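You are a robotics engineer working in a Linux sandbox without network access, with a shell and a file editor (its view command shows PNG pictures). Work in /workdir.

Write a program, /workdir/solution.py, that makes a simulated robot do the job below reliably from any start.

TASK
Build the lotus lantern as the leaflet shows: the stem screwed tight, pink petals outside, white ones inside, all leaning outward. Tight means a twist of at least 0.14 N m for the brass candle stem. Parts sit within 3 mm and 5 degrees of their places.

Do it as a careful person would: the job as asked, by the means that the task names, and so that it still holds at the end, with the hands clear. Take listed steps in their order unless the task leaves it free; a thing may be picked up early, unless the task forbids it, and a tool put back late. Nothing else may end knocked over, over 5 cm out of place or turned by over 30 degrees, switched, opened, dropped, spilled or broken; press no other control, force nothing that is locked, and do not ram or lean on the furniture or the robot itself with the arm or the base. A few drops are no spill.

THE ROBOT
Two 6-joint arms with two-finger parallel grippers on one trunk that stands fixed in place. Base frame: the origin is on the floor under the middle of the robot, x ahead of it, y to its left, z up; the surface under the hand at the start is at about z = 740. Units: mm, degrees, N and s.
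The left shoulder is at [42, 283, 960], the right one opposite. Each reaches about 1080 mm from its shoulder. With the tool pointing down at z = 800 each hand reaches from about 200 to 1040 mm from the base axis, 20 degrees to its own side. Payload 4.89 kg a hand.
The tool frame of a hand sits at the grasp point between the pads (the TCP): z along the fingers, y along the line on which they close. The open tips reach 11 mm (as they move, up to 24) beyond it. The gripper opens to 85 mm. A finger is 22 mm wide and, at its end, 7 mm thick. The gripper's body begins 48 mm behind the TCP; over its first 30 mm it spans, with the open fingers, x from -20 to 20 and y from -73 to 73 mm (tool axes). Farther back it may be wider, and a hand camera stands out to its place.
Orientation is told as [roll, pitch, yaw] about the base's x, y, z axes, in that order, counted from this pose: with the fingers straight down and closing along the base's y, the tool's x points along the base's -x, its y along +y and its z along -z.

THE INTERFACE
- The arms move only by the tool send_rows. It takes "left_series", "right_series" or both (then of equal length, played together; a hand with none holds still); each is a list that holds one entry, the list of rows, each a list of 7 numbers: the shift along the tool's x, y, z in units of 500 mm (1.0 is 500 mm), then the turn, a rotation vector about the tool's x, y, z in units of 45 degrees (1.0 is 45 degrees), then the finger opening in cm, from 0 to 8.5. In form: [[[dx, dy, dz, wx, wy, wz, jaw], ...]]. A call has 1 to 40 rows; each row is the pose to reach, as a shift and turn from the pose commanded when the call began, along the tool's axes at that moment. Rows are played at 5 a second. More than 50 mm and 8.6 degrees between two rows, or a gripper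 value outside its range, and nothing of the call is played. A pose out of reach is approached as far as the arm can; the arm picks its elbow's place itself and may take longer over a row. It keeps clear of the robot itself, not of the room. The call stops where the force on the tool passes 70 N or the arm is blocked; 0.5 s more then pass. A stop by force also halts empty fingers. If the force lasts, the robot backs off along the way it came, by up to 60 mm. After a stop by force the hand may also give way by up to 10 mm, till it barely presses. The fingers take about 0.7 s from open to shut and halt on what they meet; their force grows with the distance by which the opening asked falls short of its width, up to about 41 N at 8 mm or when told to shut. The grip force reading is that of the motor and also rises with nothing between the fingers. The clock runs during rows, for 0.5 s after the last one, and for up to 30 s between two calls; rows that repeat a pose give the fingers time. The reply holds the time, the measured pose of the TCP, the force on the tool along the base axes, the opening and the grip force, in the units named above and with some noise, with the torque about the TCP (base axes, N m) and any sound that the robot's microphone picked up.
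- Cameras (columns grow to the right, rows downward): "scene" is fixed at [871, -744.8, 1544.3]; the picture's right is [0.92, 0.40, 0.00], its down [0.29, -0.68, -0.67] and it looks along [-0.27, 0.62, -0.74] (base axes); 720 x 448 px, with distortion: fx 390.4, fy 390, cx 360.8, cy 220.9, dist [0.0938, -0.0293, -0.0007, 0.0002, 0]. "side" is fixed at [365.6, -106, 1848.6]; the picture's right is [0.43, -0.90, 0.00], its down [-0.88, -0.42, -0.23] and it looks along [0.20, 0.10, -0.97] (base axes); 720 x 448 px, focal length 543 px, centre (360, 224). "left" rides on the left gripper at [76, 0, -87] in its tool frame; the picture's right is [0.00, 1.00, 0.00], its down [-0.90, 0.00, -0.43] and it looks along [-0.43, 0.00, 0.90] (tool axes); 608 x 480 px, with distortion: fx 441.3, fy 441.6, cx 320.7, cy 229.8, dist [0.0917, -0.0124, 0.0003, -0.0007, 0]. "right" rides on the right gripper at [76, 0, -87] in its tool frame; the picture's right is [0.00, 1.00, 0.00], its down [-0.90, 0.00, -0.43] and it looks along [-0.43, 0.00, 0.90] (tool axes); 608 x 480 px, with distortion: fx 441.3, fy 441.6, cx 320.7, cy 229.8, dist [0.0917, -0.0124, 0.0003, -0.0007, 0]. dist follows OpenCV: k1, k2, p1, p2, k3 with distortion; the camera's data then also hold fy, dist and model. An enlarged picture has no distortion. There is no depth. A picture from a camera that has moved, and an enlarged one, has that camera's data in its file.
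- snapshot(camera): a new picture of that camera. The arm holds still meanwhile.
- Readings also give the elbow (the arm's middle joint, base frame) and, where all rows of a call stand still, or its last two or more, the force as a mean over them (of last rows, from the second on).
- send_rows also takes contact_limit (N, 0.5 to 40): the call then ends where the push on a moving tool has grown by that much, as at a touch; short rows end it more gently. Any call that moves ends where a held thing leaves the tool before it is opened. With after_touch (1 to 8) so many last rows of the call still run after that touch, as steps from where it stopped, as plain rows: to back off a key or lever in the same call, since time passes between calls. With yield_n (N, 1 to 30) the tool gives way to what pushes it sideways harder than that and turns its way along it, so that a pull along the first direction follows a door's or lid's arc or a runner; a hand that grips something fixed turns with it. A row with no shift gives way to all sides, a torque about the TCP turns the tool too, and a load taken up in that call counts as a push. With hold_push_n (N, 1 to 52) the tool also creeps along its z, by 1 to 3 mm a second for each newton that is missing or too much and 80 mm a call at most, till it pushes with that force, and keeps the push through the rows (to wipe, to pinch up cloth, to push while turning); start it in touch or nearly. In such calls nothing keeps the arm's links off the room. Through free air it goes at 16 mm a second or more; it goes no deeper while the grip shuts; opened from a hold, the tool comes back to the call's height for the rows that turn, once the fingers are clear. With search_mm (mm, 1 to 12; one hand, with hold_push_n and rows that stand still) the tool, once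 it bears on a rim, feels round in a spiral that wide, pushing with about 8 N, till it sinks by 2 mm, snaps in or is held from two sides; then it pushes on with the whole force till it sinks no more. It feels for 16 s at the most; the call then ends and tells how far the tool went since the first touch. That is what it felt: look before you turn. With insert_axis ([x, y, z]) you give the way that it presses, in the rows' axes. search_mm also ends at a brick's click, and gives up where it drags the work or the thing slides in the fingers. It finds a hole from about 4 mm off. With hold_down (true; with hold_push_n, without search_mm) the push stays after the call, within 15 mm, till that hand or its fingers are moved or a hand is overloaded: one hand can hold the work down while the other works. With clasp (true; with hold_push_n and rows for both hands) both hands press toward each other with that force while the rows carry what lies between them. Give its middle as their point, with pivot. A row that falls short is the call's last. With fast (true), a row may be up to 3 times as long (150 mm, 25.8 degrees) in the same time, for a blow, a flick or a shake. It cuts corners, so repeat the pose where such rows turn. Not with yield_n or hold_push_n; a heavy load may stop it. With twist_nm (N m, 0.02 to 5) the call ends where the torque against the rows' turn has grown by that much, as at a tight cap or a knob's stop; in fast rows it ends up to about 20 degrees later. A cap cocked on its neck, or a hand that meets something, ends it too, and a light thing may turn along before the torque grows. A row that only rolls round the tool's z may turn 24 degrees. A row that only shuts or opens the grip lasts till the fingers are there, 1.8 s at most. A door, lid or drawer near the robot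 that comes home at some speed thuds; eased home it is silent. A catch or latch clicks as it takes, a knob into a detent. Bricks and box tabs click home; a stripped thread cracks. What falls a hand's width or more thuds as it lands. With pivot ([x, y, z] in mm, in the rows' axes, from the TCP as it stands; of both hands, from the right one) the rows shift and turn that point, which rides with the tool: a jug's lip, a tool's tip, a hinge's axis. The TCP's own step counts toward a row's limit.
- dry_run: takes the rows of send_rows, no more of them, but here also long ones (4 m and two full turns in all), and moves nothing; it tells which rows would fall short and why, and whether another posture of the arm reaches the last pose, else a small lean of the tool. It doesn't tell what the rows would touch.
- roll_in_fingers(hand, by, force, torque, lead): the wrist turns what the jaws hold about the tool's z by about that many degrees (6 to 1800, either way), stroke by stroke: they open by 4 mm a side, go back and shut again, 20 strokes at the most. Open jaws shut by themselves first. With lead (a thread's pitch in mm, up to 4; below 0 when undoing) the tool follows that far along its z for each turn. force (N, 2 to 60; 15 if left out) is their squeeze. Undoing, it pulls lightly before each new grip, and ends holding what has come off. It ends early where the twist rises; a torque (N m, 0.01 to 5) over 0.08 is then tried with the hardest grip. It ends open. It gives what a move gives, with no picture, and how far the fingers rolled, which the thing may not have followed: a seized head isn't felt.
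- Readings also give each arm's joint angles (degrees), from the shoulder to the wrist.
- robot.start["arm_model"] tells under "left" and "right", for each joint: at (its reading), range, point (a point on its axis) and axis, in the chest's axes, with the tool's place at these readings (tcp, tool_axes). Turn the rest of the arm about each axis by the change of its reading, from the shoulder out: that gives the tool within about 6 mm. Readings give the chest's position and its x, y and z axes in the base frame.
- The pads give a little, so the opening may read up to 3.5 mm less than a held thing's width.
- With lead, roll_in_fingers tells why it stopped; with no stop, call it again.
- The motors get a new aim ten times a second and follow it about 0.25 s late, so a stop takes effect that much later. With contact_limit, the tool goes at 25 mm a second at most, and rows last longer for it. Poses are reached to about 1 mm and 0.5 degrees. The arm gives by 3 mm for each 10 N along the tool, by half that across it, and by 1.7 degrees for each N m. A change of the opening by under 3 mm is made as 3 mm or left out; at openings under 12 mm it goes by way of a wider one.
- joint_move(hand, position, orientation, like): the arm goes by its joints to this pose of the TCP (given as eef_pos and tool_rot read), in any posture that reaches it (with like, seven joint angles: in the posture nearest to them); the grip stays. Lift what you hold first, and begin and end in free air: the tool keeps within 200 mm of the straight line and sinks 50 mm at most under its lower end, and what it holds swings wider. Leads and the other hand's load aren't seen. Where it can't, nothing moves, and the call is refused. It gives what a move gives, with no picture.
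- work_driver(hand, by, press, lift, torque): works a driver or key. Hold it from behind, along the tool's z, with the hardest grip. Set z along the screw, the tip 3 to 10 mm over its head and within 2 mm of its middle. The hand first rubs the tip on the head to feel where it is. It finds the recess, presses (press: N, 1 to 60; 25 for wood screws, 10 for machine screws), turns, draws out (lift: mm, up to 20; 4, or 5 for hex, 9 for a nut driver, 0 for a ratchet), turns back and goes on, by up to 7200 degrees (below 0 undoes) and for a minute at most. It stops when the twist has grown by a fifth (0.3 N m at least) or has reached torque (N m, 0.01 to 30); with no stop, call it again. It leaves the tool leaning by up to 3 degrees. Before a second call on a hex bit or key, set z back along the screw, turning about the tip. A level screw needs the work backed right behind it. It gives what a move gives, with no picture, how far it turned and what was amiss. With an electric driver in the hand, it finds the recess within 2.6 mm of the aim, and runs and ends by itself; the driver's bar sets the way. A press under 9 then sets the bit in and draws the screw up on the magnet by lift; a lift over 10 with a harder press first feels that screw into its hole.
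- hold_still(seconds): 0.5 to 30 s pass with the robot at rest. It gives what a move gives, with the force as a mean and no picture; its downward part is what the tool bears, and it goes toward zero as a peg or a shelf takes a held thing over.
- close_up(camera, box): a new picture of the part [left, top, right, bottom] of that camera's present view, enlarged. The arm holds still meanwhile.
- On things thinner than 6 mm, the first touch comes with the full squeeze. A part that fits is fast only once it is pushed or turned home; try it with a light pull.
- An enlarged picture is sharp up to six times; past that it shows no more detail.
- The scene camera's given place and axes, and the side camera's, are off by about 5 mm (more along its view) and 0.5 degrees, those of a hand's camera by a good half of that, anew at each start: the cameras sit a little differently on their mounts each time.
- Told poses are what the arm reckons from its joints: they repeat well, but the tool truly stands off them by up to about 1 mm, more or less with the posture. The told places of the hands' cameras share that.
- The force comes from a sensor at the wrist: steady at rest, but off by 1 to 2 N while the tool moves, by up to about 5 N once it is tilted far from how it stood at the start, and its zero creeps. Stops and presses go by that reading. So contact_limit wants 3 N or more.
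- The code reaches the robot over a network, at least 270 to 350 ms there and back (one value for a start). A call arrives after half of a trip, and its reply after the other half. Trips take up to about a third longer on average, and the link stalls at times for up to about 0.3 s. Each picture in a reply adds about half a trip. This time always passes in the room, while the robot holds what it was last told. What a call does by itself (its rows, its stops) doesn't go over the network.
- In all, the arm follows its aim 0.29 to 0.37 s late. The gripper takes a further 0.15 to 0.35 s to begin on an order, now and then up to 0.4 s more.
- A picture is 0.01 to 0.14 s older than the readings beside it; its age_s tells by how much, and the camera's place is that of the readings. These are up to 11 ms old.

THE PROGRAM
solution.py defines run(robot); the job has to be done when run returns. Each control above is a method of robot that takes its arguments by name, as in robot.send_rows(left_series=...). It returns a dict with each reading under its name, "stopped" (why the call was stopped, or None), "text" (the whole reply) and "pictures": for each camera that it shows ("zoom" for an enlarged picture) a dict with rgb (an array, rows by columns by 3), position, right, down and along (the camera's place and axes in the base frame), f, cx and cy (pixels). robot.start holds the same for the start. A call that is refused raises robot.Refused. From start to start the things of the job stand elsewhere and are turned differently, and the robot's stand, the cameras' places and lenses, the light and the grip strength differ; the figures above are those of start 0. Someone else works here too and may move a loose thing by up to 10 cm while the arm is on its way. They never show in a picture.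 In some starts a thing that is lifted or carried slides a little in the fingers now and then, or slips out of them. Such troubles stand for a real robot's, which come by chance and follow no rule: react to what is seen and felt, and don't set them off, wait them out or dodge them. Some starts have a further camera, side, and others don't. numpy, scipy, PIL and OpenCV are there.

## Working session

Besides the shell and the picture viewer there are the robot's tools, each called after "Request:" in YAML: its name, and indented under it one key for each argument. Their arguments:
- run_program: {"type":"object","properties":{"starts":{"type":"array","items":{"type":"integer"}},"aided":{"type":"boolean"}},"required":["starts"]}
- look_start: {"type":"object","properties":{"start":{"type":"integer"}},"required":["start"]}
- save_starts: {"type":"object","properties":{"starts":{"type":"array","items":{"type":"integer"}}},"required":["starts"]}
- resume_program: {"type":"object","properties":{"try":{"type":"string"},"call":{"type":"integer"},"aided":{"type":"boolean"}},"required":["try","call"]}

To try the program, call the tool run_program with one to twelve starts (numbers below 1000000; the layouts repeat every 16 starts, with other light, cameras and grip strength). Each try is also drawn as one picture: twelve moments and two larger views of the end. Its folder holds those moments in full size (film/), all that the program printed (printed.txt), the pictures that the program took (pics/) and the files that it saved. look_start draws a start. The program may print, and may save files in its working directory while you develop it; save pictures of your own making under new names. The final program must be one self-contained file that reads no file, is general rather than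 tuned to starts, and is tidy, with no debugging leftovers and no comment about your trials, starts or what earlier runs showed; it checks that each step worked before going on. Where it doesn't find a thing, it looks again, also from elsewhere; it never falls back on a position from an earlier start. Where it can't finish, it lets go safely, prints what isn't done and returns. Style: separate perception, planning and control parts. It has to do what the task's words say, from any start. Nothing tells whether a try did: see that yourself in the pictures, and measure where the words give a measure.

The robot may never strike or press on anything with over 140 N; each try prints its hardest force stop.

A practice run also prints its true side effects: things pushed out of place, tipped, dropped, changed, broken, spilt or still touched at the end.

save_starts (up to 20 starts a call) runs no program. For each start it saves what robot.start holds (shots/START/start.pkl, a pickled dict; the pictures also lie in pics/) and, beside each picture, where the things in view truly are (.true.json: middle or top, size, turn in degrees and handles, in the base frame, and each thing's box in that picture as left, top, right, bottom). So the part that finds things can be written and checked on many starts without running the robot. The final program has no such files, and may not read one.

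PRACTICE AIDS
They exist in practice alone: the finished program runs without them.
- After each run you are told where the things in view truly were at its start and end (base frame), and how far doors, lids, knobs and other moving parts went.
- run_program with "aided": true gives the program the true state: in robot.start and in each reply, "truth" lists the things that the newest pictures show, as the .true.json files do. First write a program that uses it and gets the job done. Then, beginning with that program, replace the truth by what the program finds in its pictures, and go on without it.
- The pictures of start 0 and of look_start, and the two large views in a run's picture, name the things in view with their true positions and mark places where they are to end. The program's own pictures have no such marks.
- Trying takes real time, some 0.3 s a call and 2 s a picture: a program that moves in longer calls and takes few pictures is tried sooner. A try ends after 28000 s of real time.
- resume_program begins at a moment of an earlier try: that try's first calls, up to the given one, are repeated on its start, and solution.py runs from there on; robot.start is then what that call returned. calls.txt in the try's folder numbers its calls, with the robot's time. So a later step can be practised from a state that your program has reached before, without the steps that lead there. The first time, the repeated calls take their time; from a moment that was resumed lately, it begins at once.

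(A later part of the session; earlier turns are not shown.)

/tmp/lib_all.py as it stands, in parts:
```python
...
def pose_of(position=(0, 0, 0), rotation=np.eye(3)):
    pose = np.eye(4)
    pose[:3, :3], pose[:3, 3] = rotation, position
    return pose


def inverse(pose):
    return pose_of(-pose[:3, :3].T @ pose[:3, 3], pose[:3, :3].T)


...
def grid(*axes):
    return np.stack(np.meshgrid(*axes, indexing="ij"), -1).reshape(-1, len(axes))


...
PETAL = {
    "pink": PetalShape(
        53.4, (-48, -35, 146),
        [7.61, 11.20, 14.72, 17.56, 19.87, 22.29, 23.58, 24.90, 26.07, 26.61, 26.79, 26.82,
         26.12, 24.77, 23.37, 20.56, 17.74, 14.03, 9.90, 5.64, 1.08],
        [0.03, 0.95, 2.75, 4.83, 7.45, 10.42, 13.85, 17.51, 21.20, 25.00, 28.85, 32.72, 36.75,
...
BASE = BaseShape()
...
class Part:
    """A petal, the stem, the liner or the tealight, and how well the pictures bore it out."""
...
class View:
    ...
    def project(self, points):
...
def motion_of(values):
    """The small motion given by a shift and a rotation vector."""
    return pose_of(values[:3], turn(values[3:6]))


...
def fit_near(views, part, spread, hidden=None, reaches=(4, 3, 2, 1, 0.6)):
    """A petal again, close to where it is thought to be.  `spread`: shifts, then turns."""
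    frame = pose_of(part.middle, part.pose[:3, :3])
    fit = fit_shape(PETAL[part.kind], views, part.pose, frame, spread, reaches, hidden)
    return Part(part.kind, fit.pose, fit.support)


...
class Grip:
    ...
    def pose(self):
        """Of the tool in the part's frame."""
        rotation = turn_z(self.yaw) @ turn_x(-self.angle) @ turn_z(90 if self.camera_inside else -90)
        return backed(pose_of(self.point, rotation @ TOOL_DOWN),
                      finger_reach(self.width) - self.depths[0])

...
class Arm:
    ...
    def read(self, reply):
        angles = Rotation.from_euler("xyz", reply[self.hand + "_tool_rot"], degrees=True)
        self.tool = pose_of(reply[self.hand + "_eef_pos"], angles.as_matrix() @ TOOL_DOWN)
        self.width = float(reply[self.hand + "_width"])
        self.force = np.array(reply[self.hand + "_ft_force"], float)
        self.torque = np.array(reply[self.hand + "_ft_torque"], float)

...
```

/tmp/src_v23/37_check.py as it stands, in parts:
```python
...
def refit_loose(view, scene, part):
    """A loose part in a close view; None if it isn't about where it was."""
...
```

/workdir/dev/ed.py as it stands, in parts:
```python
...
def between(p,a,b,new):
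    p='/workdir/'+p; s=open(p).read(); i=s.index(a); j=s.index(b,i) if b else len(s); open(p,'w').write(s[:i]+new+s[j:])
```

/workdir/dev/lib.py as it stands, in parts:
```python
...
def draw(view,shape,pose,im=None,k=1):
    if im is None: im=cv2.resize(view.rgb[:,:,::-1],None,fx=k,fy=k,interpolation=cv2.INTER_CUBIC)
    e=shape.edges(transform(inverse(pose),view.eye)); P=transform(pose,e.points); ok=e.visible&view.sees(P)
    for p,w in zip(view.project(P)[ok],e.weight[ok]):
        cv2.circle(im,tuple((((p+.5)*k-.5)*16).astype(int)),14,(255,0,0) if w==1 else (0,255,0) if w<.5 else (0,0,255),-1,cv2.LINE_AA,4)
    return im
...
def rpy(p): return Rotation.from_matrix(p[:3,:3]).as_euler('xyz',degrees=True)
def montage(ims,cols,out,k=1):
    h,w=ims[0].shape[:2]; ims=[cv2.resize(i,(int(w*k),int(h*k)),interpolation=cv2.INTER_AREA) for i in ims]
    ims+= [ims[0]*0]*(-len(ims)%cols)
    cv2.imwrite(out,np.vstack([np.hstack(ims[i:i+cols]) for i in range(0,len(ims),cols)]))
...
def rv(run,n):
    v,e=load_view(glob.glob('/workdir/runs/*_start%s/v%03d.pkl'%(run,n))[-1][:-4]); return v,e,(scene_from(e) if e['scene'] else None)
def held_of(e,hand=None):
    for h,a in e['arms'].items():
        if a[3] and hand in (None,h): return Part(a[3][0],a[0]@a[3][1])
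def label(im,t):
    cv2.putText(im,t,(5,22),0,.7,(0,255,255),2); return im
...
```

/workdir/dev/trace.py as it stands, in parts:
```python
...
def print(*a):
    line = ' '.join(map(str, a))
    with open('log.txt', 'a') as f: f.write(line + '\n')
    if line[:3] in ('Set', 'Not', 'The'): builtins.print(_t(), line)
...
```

View /tmp/m.png

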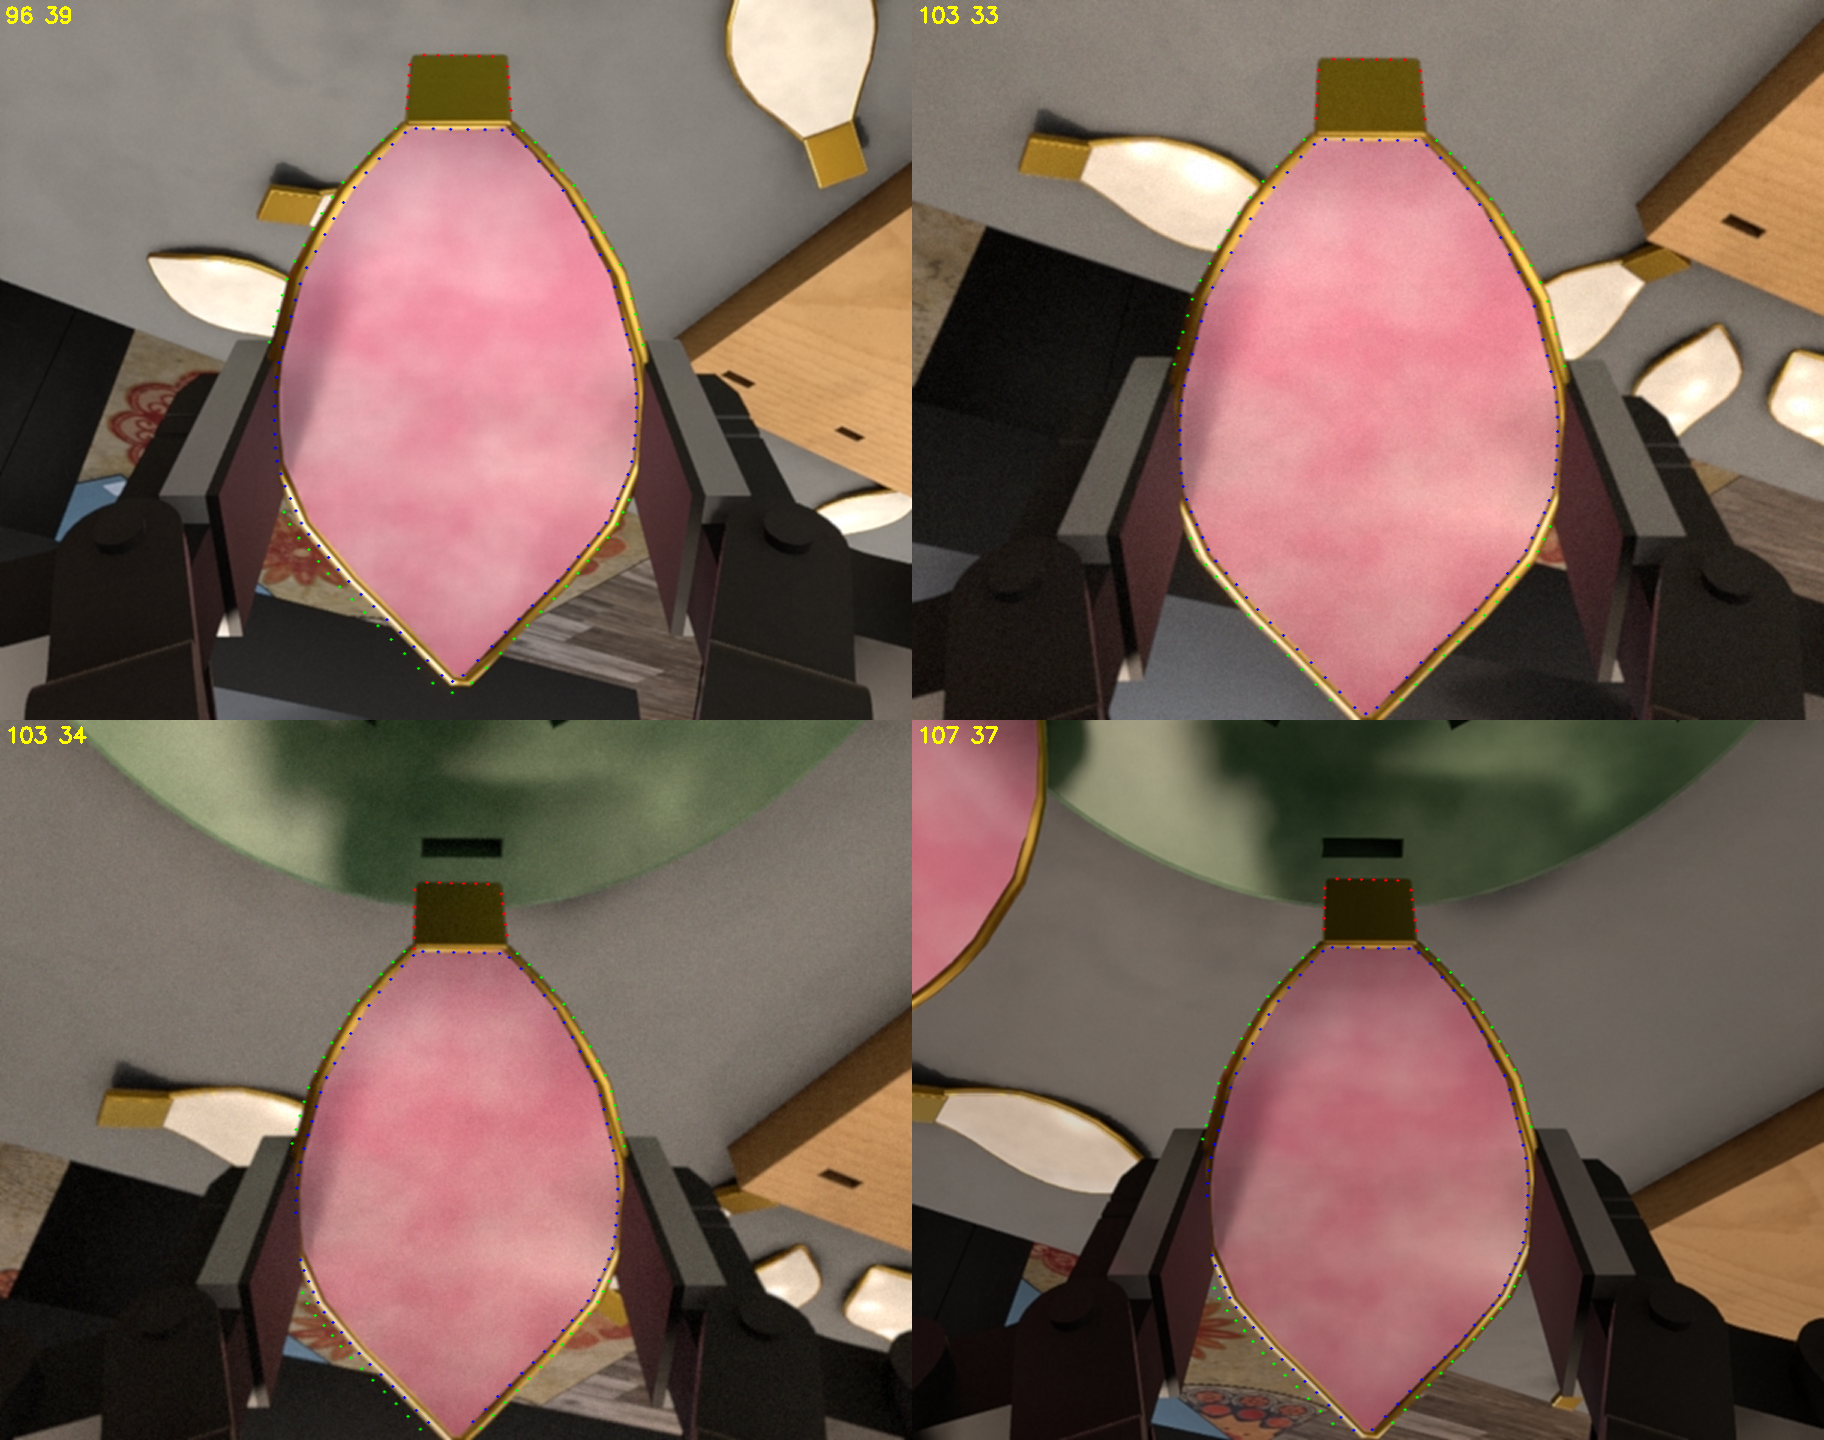

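```bash
cd /workdir && cat > /tmp/k.py <<'E'
exec(open('/workdir/dev/lib.py').read())
import re
rows=[]
for s in map(int,sys.argv[1:]):
    log=open('/workdir/runs/026_start%d/log.txt'%s).read()
    for m in re.finditer(r'held v(\d+)',log):
        n=int(m.group(1)); v,e,sc=rv(s,n); p=held_of(e)
        if p is None: continue
        S=(3,3,3,5,3,3)
        fs=[fit_near([v],p,S,None,r) for r in ((4,3,2,1,.6),(2,1.5,1,.6),(1.2,1,.8,.6))]
        b=max(fs,key=lambda f:f.support)
        frame=pose_of(b.middle,b.pose[:3,:3]); more=[]
        for st in ([0,0,0,0,2,2],[0,0,0,0,-2,-2],[0,0,0,0,2,-2],[0,0,0,0,-2,2]):
            more.append(fit_near([v],Part(p.kind,frame@motion_of(np.array(st,float))@inverse(frame)@b.pose),S,None,(1.5,1,.8,.6)))
        c=max(more,key=lambda f:f.support)
        d=inverse(fs[0].pose)@max([b,c],key=lambda f:f.support).pose
        if max(b.support,c.support)>fs[0].support+.02: print(s,n,p.kind,np.round([f.support for f in fs+[c]],2),d[:3,3],rpy(d),flush=True)
        rows.append([f.support for f in fs+[c]])
print(len(rows),np.mean(rows,axis=0))
E
(OMP_NUM_THREADS=1 python3 /tmp/k.py 96 97 98 99 100 101 > /tmp/k1.txt 2>&1 &); OMP_NUM_THREADS=1 python3 /tmp/k.py 102 103 104 105 106 107; sleep 5; cat /tmp/k1.txt
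```

```text
102 45 pink [0.74 0.71 0.73 0.85] [ 0.2   0.52 -0.57] [ 0.44 -0.51 -0.53]
103 25 pink [0.72 0.72 0.67 0.74] [ 0.01 -0.33  0.18] [-0.21  0.11  0.08]
103 26 pink [0.74 0.74 0.75 0.77] [-0.03 -0.28  0.18] [-0.21  0.12  0.05]
103 34 pink [0.72 0.81 0.81 0.81] [-0.47  1.02 -1.52] [0.36 1.54 2.33]
103 89 pink [0.74 0.81 0.81 0.81] [-0.44  1.01 -1.47] [0.38 1.43 2.14]
103 117 white [0.79 0.38 0.44 0.84] [-1.12  0.05 -0.04] [ 0.02  0.8  -1.55]
104 66 white [0.38 0.41 0.41 0.44] [-1.67  0.15  1.41] [ 0.16  1.36 -2.05]
104 127 white [0.38 0.45 0.43 0.45] [0.49 0.19 2.15] [ 0.26 -1.31 -1.44]
105 28 pink [0.81 0.85 0.85 0.85] [ 0.05  0.07 -0.12] [ 0.03 -0.18 -0.21]
105 29 pink [0.74 0.82 0.83 0.83] [ 0.47  1.68 -1.67] [ 1.24 -0.99 -1.09]
106 79 white [0.76 0.81 0.85 0.83] [-1.27 -0.05  0.1 ] [-0.07  0.88 -1.86]
107 37 pink [0.72 0.8  0.8  0.8 ] [-0.35  1.14 -1.59] [0.64 1.16 1.9 ]
193 [0.83 0.83 0.83 0.84]
96 39 pink [0.68 0.81 0.81 0.81] [-0.33  0.89 -1.47] [0.45 1.39 2.19]
96 41 pink [0.66 0.67 0.68 0.68] [ 0.03 -0.28  0.3 ] [-0.32 -0.11 -0.1 ]
97 23 pink [0.75 0.85 0.85 0.86] [ 0.11  0.27 -0.34] [ 0.23 -0.34 -0.42]
97 24 pink [0.75 0.84 0.86 0.86] [ 0.21  0.62 -0.66] [ 0.54 -0.51 -0.52]
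97 52 white [0.75 0.79 0.8  0.81] [-1.57  0.01 -0.2 ] [-0.08  1.08 -2.27]
98 48 pink [0.75 0.81 0.81 0.82] [-0.39  1.25 -1.67] [0.79 1.21 1.88]
98 68 pink [0.68 0.71 0.73 0.73] [-0.11  0.27 -0.18] [0.11 0.09 0.08]
98 92 white [0.77 0.75 0.46 0.86] [-2.06 -0.12 -0.15] [-0.16  1.64 -2.08]
99 32 pink [0.71 0.72 0.72 0.76] [ 0.01 -0.48  0.22] [-0.24  0.35  0.31]
99 33 pink [0.78 0.79 0.79 0.81] [-0.01 -0.24  0.08] [-0.09  0.17  0.15]
99 55 pink [0.78 0.81 0.89 0.89] [ 0.1   0.29 -0.37] [ 0.27 -0.34 -0.42]
99 56 pink [0.79 0.82 0.87 0.88] [ 0.13  0.39 -0.46] [ 0.42 -0.37 -0.44]
99 94 white [0.28 0.15 0.11 0.36] [2.12 0.3  1.11] [ 0.43 -1.64  2.63]
99 114 white [0.29 0.09 0.04 0.38] [-0.18  1.27  1.13] [ 1.56 -0.91 -2.48]
100 44 pink [0.82 0.84 0.86 0.86] [ 0.04  0.09 -0.14] [ 0.11 -0.16 -0.21]
101 40 pink [0.76 0.76 0.76 0.8 ] [-0.04 -0.4   0.2 ] [-0.2   0.23  0.16]
192 [0.82 0.81 0.81 0.83]
```

```bash
cd /workdir && cat > /tmp/ed4.py <<'E'
exec(open('/workdir/dev/ed.py').read())
between('src/37_check.py','def fit_widely(','def refit_loose(','''def fit_around(views, part, steps, spread, hidden, reaches):
    """The fits of a petal from guesses that lie these steps (shifts, then turns) away."""
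    frame = pose_of(part.middle, part.pose[:3, :3])
    poses = [frame @ motion_of(step) @ inverse(frame) @ part.pose for step in steps]
    return [fit_near(views, Part(part.kind, pose), spread, hidden, reaches) for pose in poses]


def fit_widely(views, part, hidden=None):
    """Like fit_near(), but for a petal that may have tipped or slid a good deal.

    Glare on the rim makes false edges beside the true ones, so it tries small twists as well."""
    def best_of(fits, margin):
        return max(fits, key=lambda fit: fit.support + margin * (fit is fits[0]))

    spread, narrow = (3, 3, 3, 5, 3, 3), (1.5, 1, 0.8, 0.6)
    best = best_of([fit_near(views, part, spread, hidden, narrow),
                    fit_near(views, part, spread, hidden)], 0.0)
    if best.support < 0.65:
        steps = np.diag([7, 7, 7, 14, 14, 14])
        steps = [*steps, *-steps, 2 * steps[3], -2 * steps[3]]
        best = best_of([best] + fit_around(views, part, steps, (6, 6, 6, 12, 12, 12), hidden,
                                           (7, 5, 3, 2, 1, 0.6)), 0.03)
    twists = grid([0], [0], [0], [0], [-2, 2], [-2, 2])
    return best_of([best] + fit_around(views, best, twists, spread, hidden, narrow), 0.01)


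''')
E
python3 /tmp/ed4.py; for s in 104 106; do echo "=== $s"; grep -B12 -A12 "base isn't" runs/026_start$s/log.txt | cut -c1-170; done; echo; grep -B16 "can't go in" runs/026_start101/log.txt | cut -c1-170;  echo; grep -B10 -A40 "shut to" runs/026_start104/log.txt | cut -c1-170
```

```text
=== 104
 487   held v40 0.71 [ 0.5 -0.2  0.2] [0.3 0.7 0.1]
 493   held v41 0.75 [ 0. -0.  0.] [-0.1  0.  -0.1]
 493   base v41 0.99 16 [-0.2  0.3 -0. ]
 500   press [0.6 0.2 3.1] -> [  0.2  -0.  -11.8] True [ 0.2 -0.6  0.7]
 505   seated v42 ('pink', 2) 0.59 [ 0.1 -1.   1.2] [-3.9  0.1  0.2]
 505 JOB pink [912. 358. 755.] 0.57 left waist -42 in c6 -> ('pink', 5) None cpu 40
 514   loose v43 ('0.63', '[ 0.5  0.5 -0.5] [-0.3 -0.2 -1.3]')
 520   reach [-0.9  0.5 -0.1] tips 4.1
 522   grasp left 53.6 26.8
 528   held v44 0.79 [0.4 0.8 0.7] [-0.1 -0.3  3.9]
 534   held v45 0.78 [-0.  -0.1  0.1] [-0.1  0.2  0.1]
 534   base v45 0.00 0 [0. 0. 0.]
Setback: the base isn't where it was.
 545   touch [  0.9   1.4 -12.5] [ 0.3 -0.7  1.3]
 550   laid [545.9 -99.2 754.3]
 573   seated v55 ('pink', 1) 0.59 [ 0.6 -1.4 -0.3] [-3.3 -1.3 -0.4]
 573   seated v55 ('pink', 0) 0.52 [ 0.1 -0.7  0.6] [-2.2 -0.4  0.1]
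 573   seated v55 ('pink', 3) 0.61 [ 0.4 -0.6  0.3] [-3.5  0.2  0.4]
 573   seated v55 ('pink', 2) 0.61 [-0.5 -0.7  0.3] [-3.1 -0.8 -0.7]
 573   base v55 0.90 632 [-0.4 -0.3  0.1]
 573 SURVEY v55 base [717.2  25.4] 6.5 leaflet True racks 2 p0.64 w0.67 w0.63 w0.57 w0.55 w0.55 w1.00 p1.00
      found pink [529.9 187.4 754. ] -0 -48 0.64
      found white [ 616.7 -479.1  743.1] 118 109 0.67
      found white [ 486.2 -378.3  743.2] 7 109 0.63
      found white [ 454.4 -176.7  743.3] -130 109 0.57
=== 106
 391   held v36 0.85 [ 0.1 -0.1 -0. ] [ 0.1 -0.1 -0.1]
 391   base v36 0.99 20 [ 0.3  1.  -0. ]
 399   press [-0.4 -0.1  3.4] -> [ -0.4  -0.2 -11. ] True [-0.2  1.1  3. ]
 405   seated v37 ('pink', 1) 0.82 [-0.5 -0.2  1. ] [-3.6  0.  -0.1]
 405 JOB pink [771. 226. 765.] 0.55 left waist -35 in c10 -> ('pink', 0) None cpu 35
 414   loose v38 ('0.89', '[ 0.3 -0.8 -0.4] [ 0.2 -1.  -2.2]')
 421   touch [-0.4  0.3 -2.1] [-0.3 -0.5  1.9]
 422   reach [-0.6  0.3  2.3] tips -1.6
 424   grasp left 53.7 20.7
 431   held v39 0.87 [-0.4  0.   0.4] [ 0.1 -0.2  0.4]
 436   held v40 0.85 [ 0.  -0.1  0. ] [0.1 0.  0. ]
 436   base v40 0.00 0 [0. 0. 0.]
Setback: the base isn't where it was.
 448   touch [  1.5   1.3 -11.2] [ 1.4 -0.5  1.2]
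 453   laid [545.9  -0.8 754.3]
 476   seated v50 ('pink', 2) 0.55 [-0.5 -2.   0.3] [-4.3 -0.1  0. ]
 476   seated v50 ('pink', 3) 0.62 [-1.1 -0.8 -0.4] [-3.3  0.6  0.9]
 476   seated v50 ('pink', 1) 0.50 [ 0.5 -2.5  0.1] [-3.9 -0.6  0.6]
 476   base v50 0.72 592 [-0.5 -1.2  0.1]
 476 SURVEY v50 base [ 700.6 -134.4] 31.4 leaflet True racks 2 p0.60 p0.57 w0.64 w0.64 w0.62 w0.60 w0.58 w0.53 p1.00
      found pink [700.1 328.  765.5] -175 -36 0.60
      found pink [592.4 301.1 767. ] -162 -34 0.57
      found white [ 598.4 -563.8  742.9] 16 109 0.64
      found white [ 494.2 -387.6  751.1] 100 92 0.64
      found white [ 467.5 -318.9  742.7] 1 109 0.62

1150   reach [-0.5  0.3  0.4] tips 3.5
1152   grasp left 16.0 22.1
1161   held v86 0.87 [-0.8 -1.3 -0. ] [-0.6 -0.3 -0.1]
1168   grasp right 41.6 21.6
1181   held v87 0.90 [-0.1  0.4 -0.1] [-0.3  0.1 -0. ]
1186   held v88 0.93 [ 0. -0.  0.] [-0. -0. -0.]
1186   base v88 0.98 16 [-0.5 -1.7  0. ]
1196   press [-1.1 -0.3  2.7] -> [ -0.4   0.3 -11.4] True [ 1.1 -1.1 -0.4]
1202   seated v89 ('white', 0) 0.81 [-0.6 -0.4  0.5] [-3.1 -0.1 -0. ]
1202 JOB white [ 369. -484.  743.] 0.62 right tab 96.99467489603758 out c4 -> ('white', 4) (25, True, array([ 410., -421.,  815.])) cpu 71
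1207   loose v90 ('0.85', '[ 0.7  0.9 -1.2] [ 1.4 -0.3  1.3]')
1213   reach [-0.9  0.  -0. ] tips 1.7
1215   grasp right 16.0 22.2
1227   held v91 0.88 [-0.5 -1.6  0. ] [-0.8 -0.3 -1. ]
1235   grasp left 41.6 21.5
1245   held v92 0.78 [-0.4  1.8  4.5] [-0.9  2.3 -1.8]
Setback: the petal can't go in as it is held.

 968   held v83 0.89 [ 0. -0.  0.] [ 0.  -0.   0.1]
 968   base v83 0.90 14 [ 0.   0.1 -0. ]
 977   press [-0.3  0.4  3.4] -> [ -0.   -0.2 -11.8] True [-0.5  0.1  0.6]
 982   seated v84 ('white', 1) 0.93 [-0.4 -0.2 -0.1] [-3.  -0.2 -0.1]
 982 JOB white [ 507. -220.  743.] 0.55 left tab 108.86576530637471 out c16 -> ('white', 4) (25, True, array([ 550., -151.,  815.])) cpu 71
 993   loose v85 ('0.78', '[ 0.2  5.7 -3.8] [  3.3  -5.1 -11.4]')
 993 JOB white [ 508. -219.  750.] 0.78 right across 123.49589886946775 out c12 -> None None cpu 74
1006   loose v86 ('0.78', '[ 1.   0.7 -0. ] [ 0.2 -0.   0.3]')
1013   touch [ 0.7 -0.1 -3.6] [-0.2 -0.2  1.6]
1014   reach [0.4 0.  1.2] tips -0.6
Setback: the fingers shut to 28 mm on the white petal.
1044   seated v96 ('pink', 1) 0.53 [ 0.9 -2.2  0.6] [-4.1 -1.5 -0.2]
1044   seated v96 ('pink', 0) 0.56 [ 1.6 -0.6 -0.5] [-2.3 -2.6 -1.8]
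1044   seated v96 ('pink', 3) 0.65 [-0.4  0.3 -0.3] [-2.7  1.1  0.8]
1044   seated v96 ('pink', 2) 0.67 [-0.7 -1.  -0.1] [-3.2 -0.4 -1.2]
1044   seated v96 ('pink', 4) 0.72 [ 1.2 -1.3  1.3] [-4.3  0.4  0.5]
1044   seated v96 ('pink', 5) 0.58 [ 0.1 -1.7  0.4] [-4.5  0.6  0.2]
1044   seated v96 ('white', 3) 0.78 [-0.2  0.   0.5] [-3.3  0.4  0.9]
1044   seated v96 ('white', 2) 0.60 [ 0.5 -0.8  0.9] [-3.7 -1.1  0.6]
1044   seated v96 ('white', 0) 0.65 [ 0.3 -1.6  0.4] [-3.6 -0.  -0.7]
1044   seated v96 ('white', 1) 0.36 [-0.2 -0.3 -0.6] [-2.7 -0.6 -0.3]
1044   base v96 0.88 51 [-0.8 -0.3  0.1]
1076   round v100 [ 513.7 -230.2  743. ] 4
1103   round v104 [ 444.5 -167.9  742.9] 4
1103 SURVEY v104 base [717.3  25.4] 6.7 leaflet True racks 2 w0.70 w0.76
      found white [ 514.1 -230.3  743.7] -45 109 0.70
      found white [ 445.1 -167.3  742.1] -123 114 0.76
1103 JOB white [ 445. -167.  742.] 0.76 left tab 114.1848827921679 in c4 -> ('white', 4) (25, True, array([ 480., -151.,  815.])) cpu 91
1109   loose v105 ('0.63', '[-0.1  1.1  0. ] [ 0.2 -0.3 -0.9]')
1116   reach [-0.1  0.   0.6] tips 5.7
1118   grasp left 16.0 26.8
1128   held v106 0.85 [-1.  -1.6 -0.2] [-0.2 -0.1  0.8]
1136   grasp right 41.6 26.6
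1150   held v107 0.90 [-0.1 -0.1  0.1] [-0.4 -0.2  0.1]
1156   held v108 0.90 [ 0. -0. -0.] [ 0. -0. -0.]
1156   base v108 0.98 26 [ 0.2  1.1 -0. ]
1165   press [ 0.5 -0.3  2.6] -> [ -0.2  -0.6 -11.8] True [-1.4  0.   1.1]
1171   seated v109 ('white', 4) 0.91 [-0.3 -0.6 -0.1] [-3.1  0.  -0.1]
1171 JOB white [ 514. -230.  744.] 0.70 right across 109.14436045502208 out c3 -> None None cpu 92
1174   loose v110 ('0.80', '[ 0.4  1.  -0.9] [0.9 0.3 0.8]')
1180   touch [-0.   0.1 -3.6] [-0.2  0.7  0.5]
1182   reach [-0.   0.2  1.4] tips -0.8
1184   grasp right 41.6 26.6
1187   !! stopped in row 1 (right hand): the held thing left the tool; the commanded pose is now the measured one []
Setback: the white petal left the right hand.
1212   seated v120 ('pink', 1) 0.62 [-0.6 -1.   0.1] [-3.4 -0.6 -1. ]
1212   seated v120 ('pink', 0) 0.52 [-0.7 -0.5  0.2] [-2.3 -0.9 -0.8]
1212   seated v120 ('pink', 3) 0.67 [ 1.6 -0.4  0.2] [-3.2 -0.   0.1]
1212   seated v120 ('pink', 2) 0.67 [0.4 0.3 0.2] [-2.9 -0.8 -1.2]
1212   seated v120 ('pink', 4) 0.65 [ 1.6 -2.4  0.7] [-4.4  0.3  1. ]
1212   seated v120 ('pink', 5) 0.58 [-0.4 -2.2  0.2] [-3.6  0.2  0.4]
```

```bash
cd /workdir && cat > /tmp/m.py <<'E'
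exec(open('/workdir/dev/lib.py').read())
ims=[]
for s,n in [(104,45),(106,40),(101,92),(104,85),(104,86),(104,110)]:
    v,e,sc=rv(s,n); p=held_of(e)
    if p is not None:
        f=fit_widely([v],p); im=draw(v,PETAL[p.kind],f.pose,k=1); im=draw(v,BASE,sc.base,im)
        print(s,n,f.support,(inverse(p.pose)@f.pose)[:3,3],rpy(inverse(p.pose)@f.pose))
    else:
        p=min(sc.loose,key=lambda p:np.linalg.norm(v.project(p.middle)-v.size/2)); f=refit_loose(v,sc,p); im=draw(v,PETAL[p.kind],f.pose,k=1); print(s,n,f.support,f.middle,rpy(f.pose))
    ims.append(label(im,'%d %d'%(s,n)))
montage(ims,3,'/tmp/m.png',1)
E
OMP_NUM_THREADS=1 python3 /tmp/m.py
```

```text
104 45 0.7789677138872247 [-0.13 -0.22  0.13] [-0.08  0.18  0.12]
106 40 0.8559577084235558 [-0.03  0.04 -0.05] [0.16 0.05 0.02]
101 92 0.7942901297129568 [-3.15  1.05  4.74] [-0.92  2.39 -2.27]
104 85 0.7968706886078346 [ 508.6  -218.96  750.14] [111.69  12.93 -54.87]
104 86 0.7805327868277738 [ 508.86 -220.19  750.17] [111.66  12.24 -55.18]
104 110 0.8010817029716463 [ 514.76 -230.11  744.87] [110.01  -0.45 -45.33]
```

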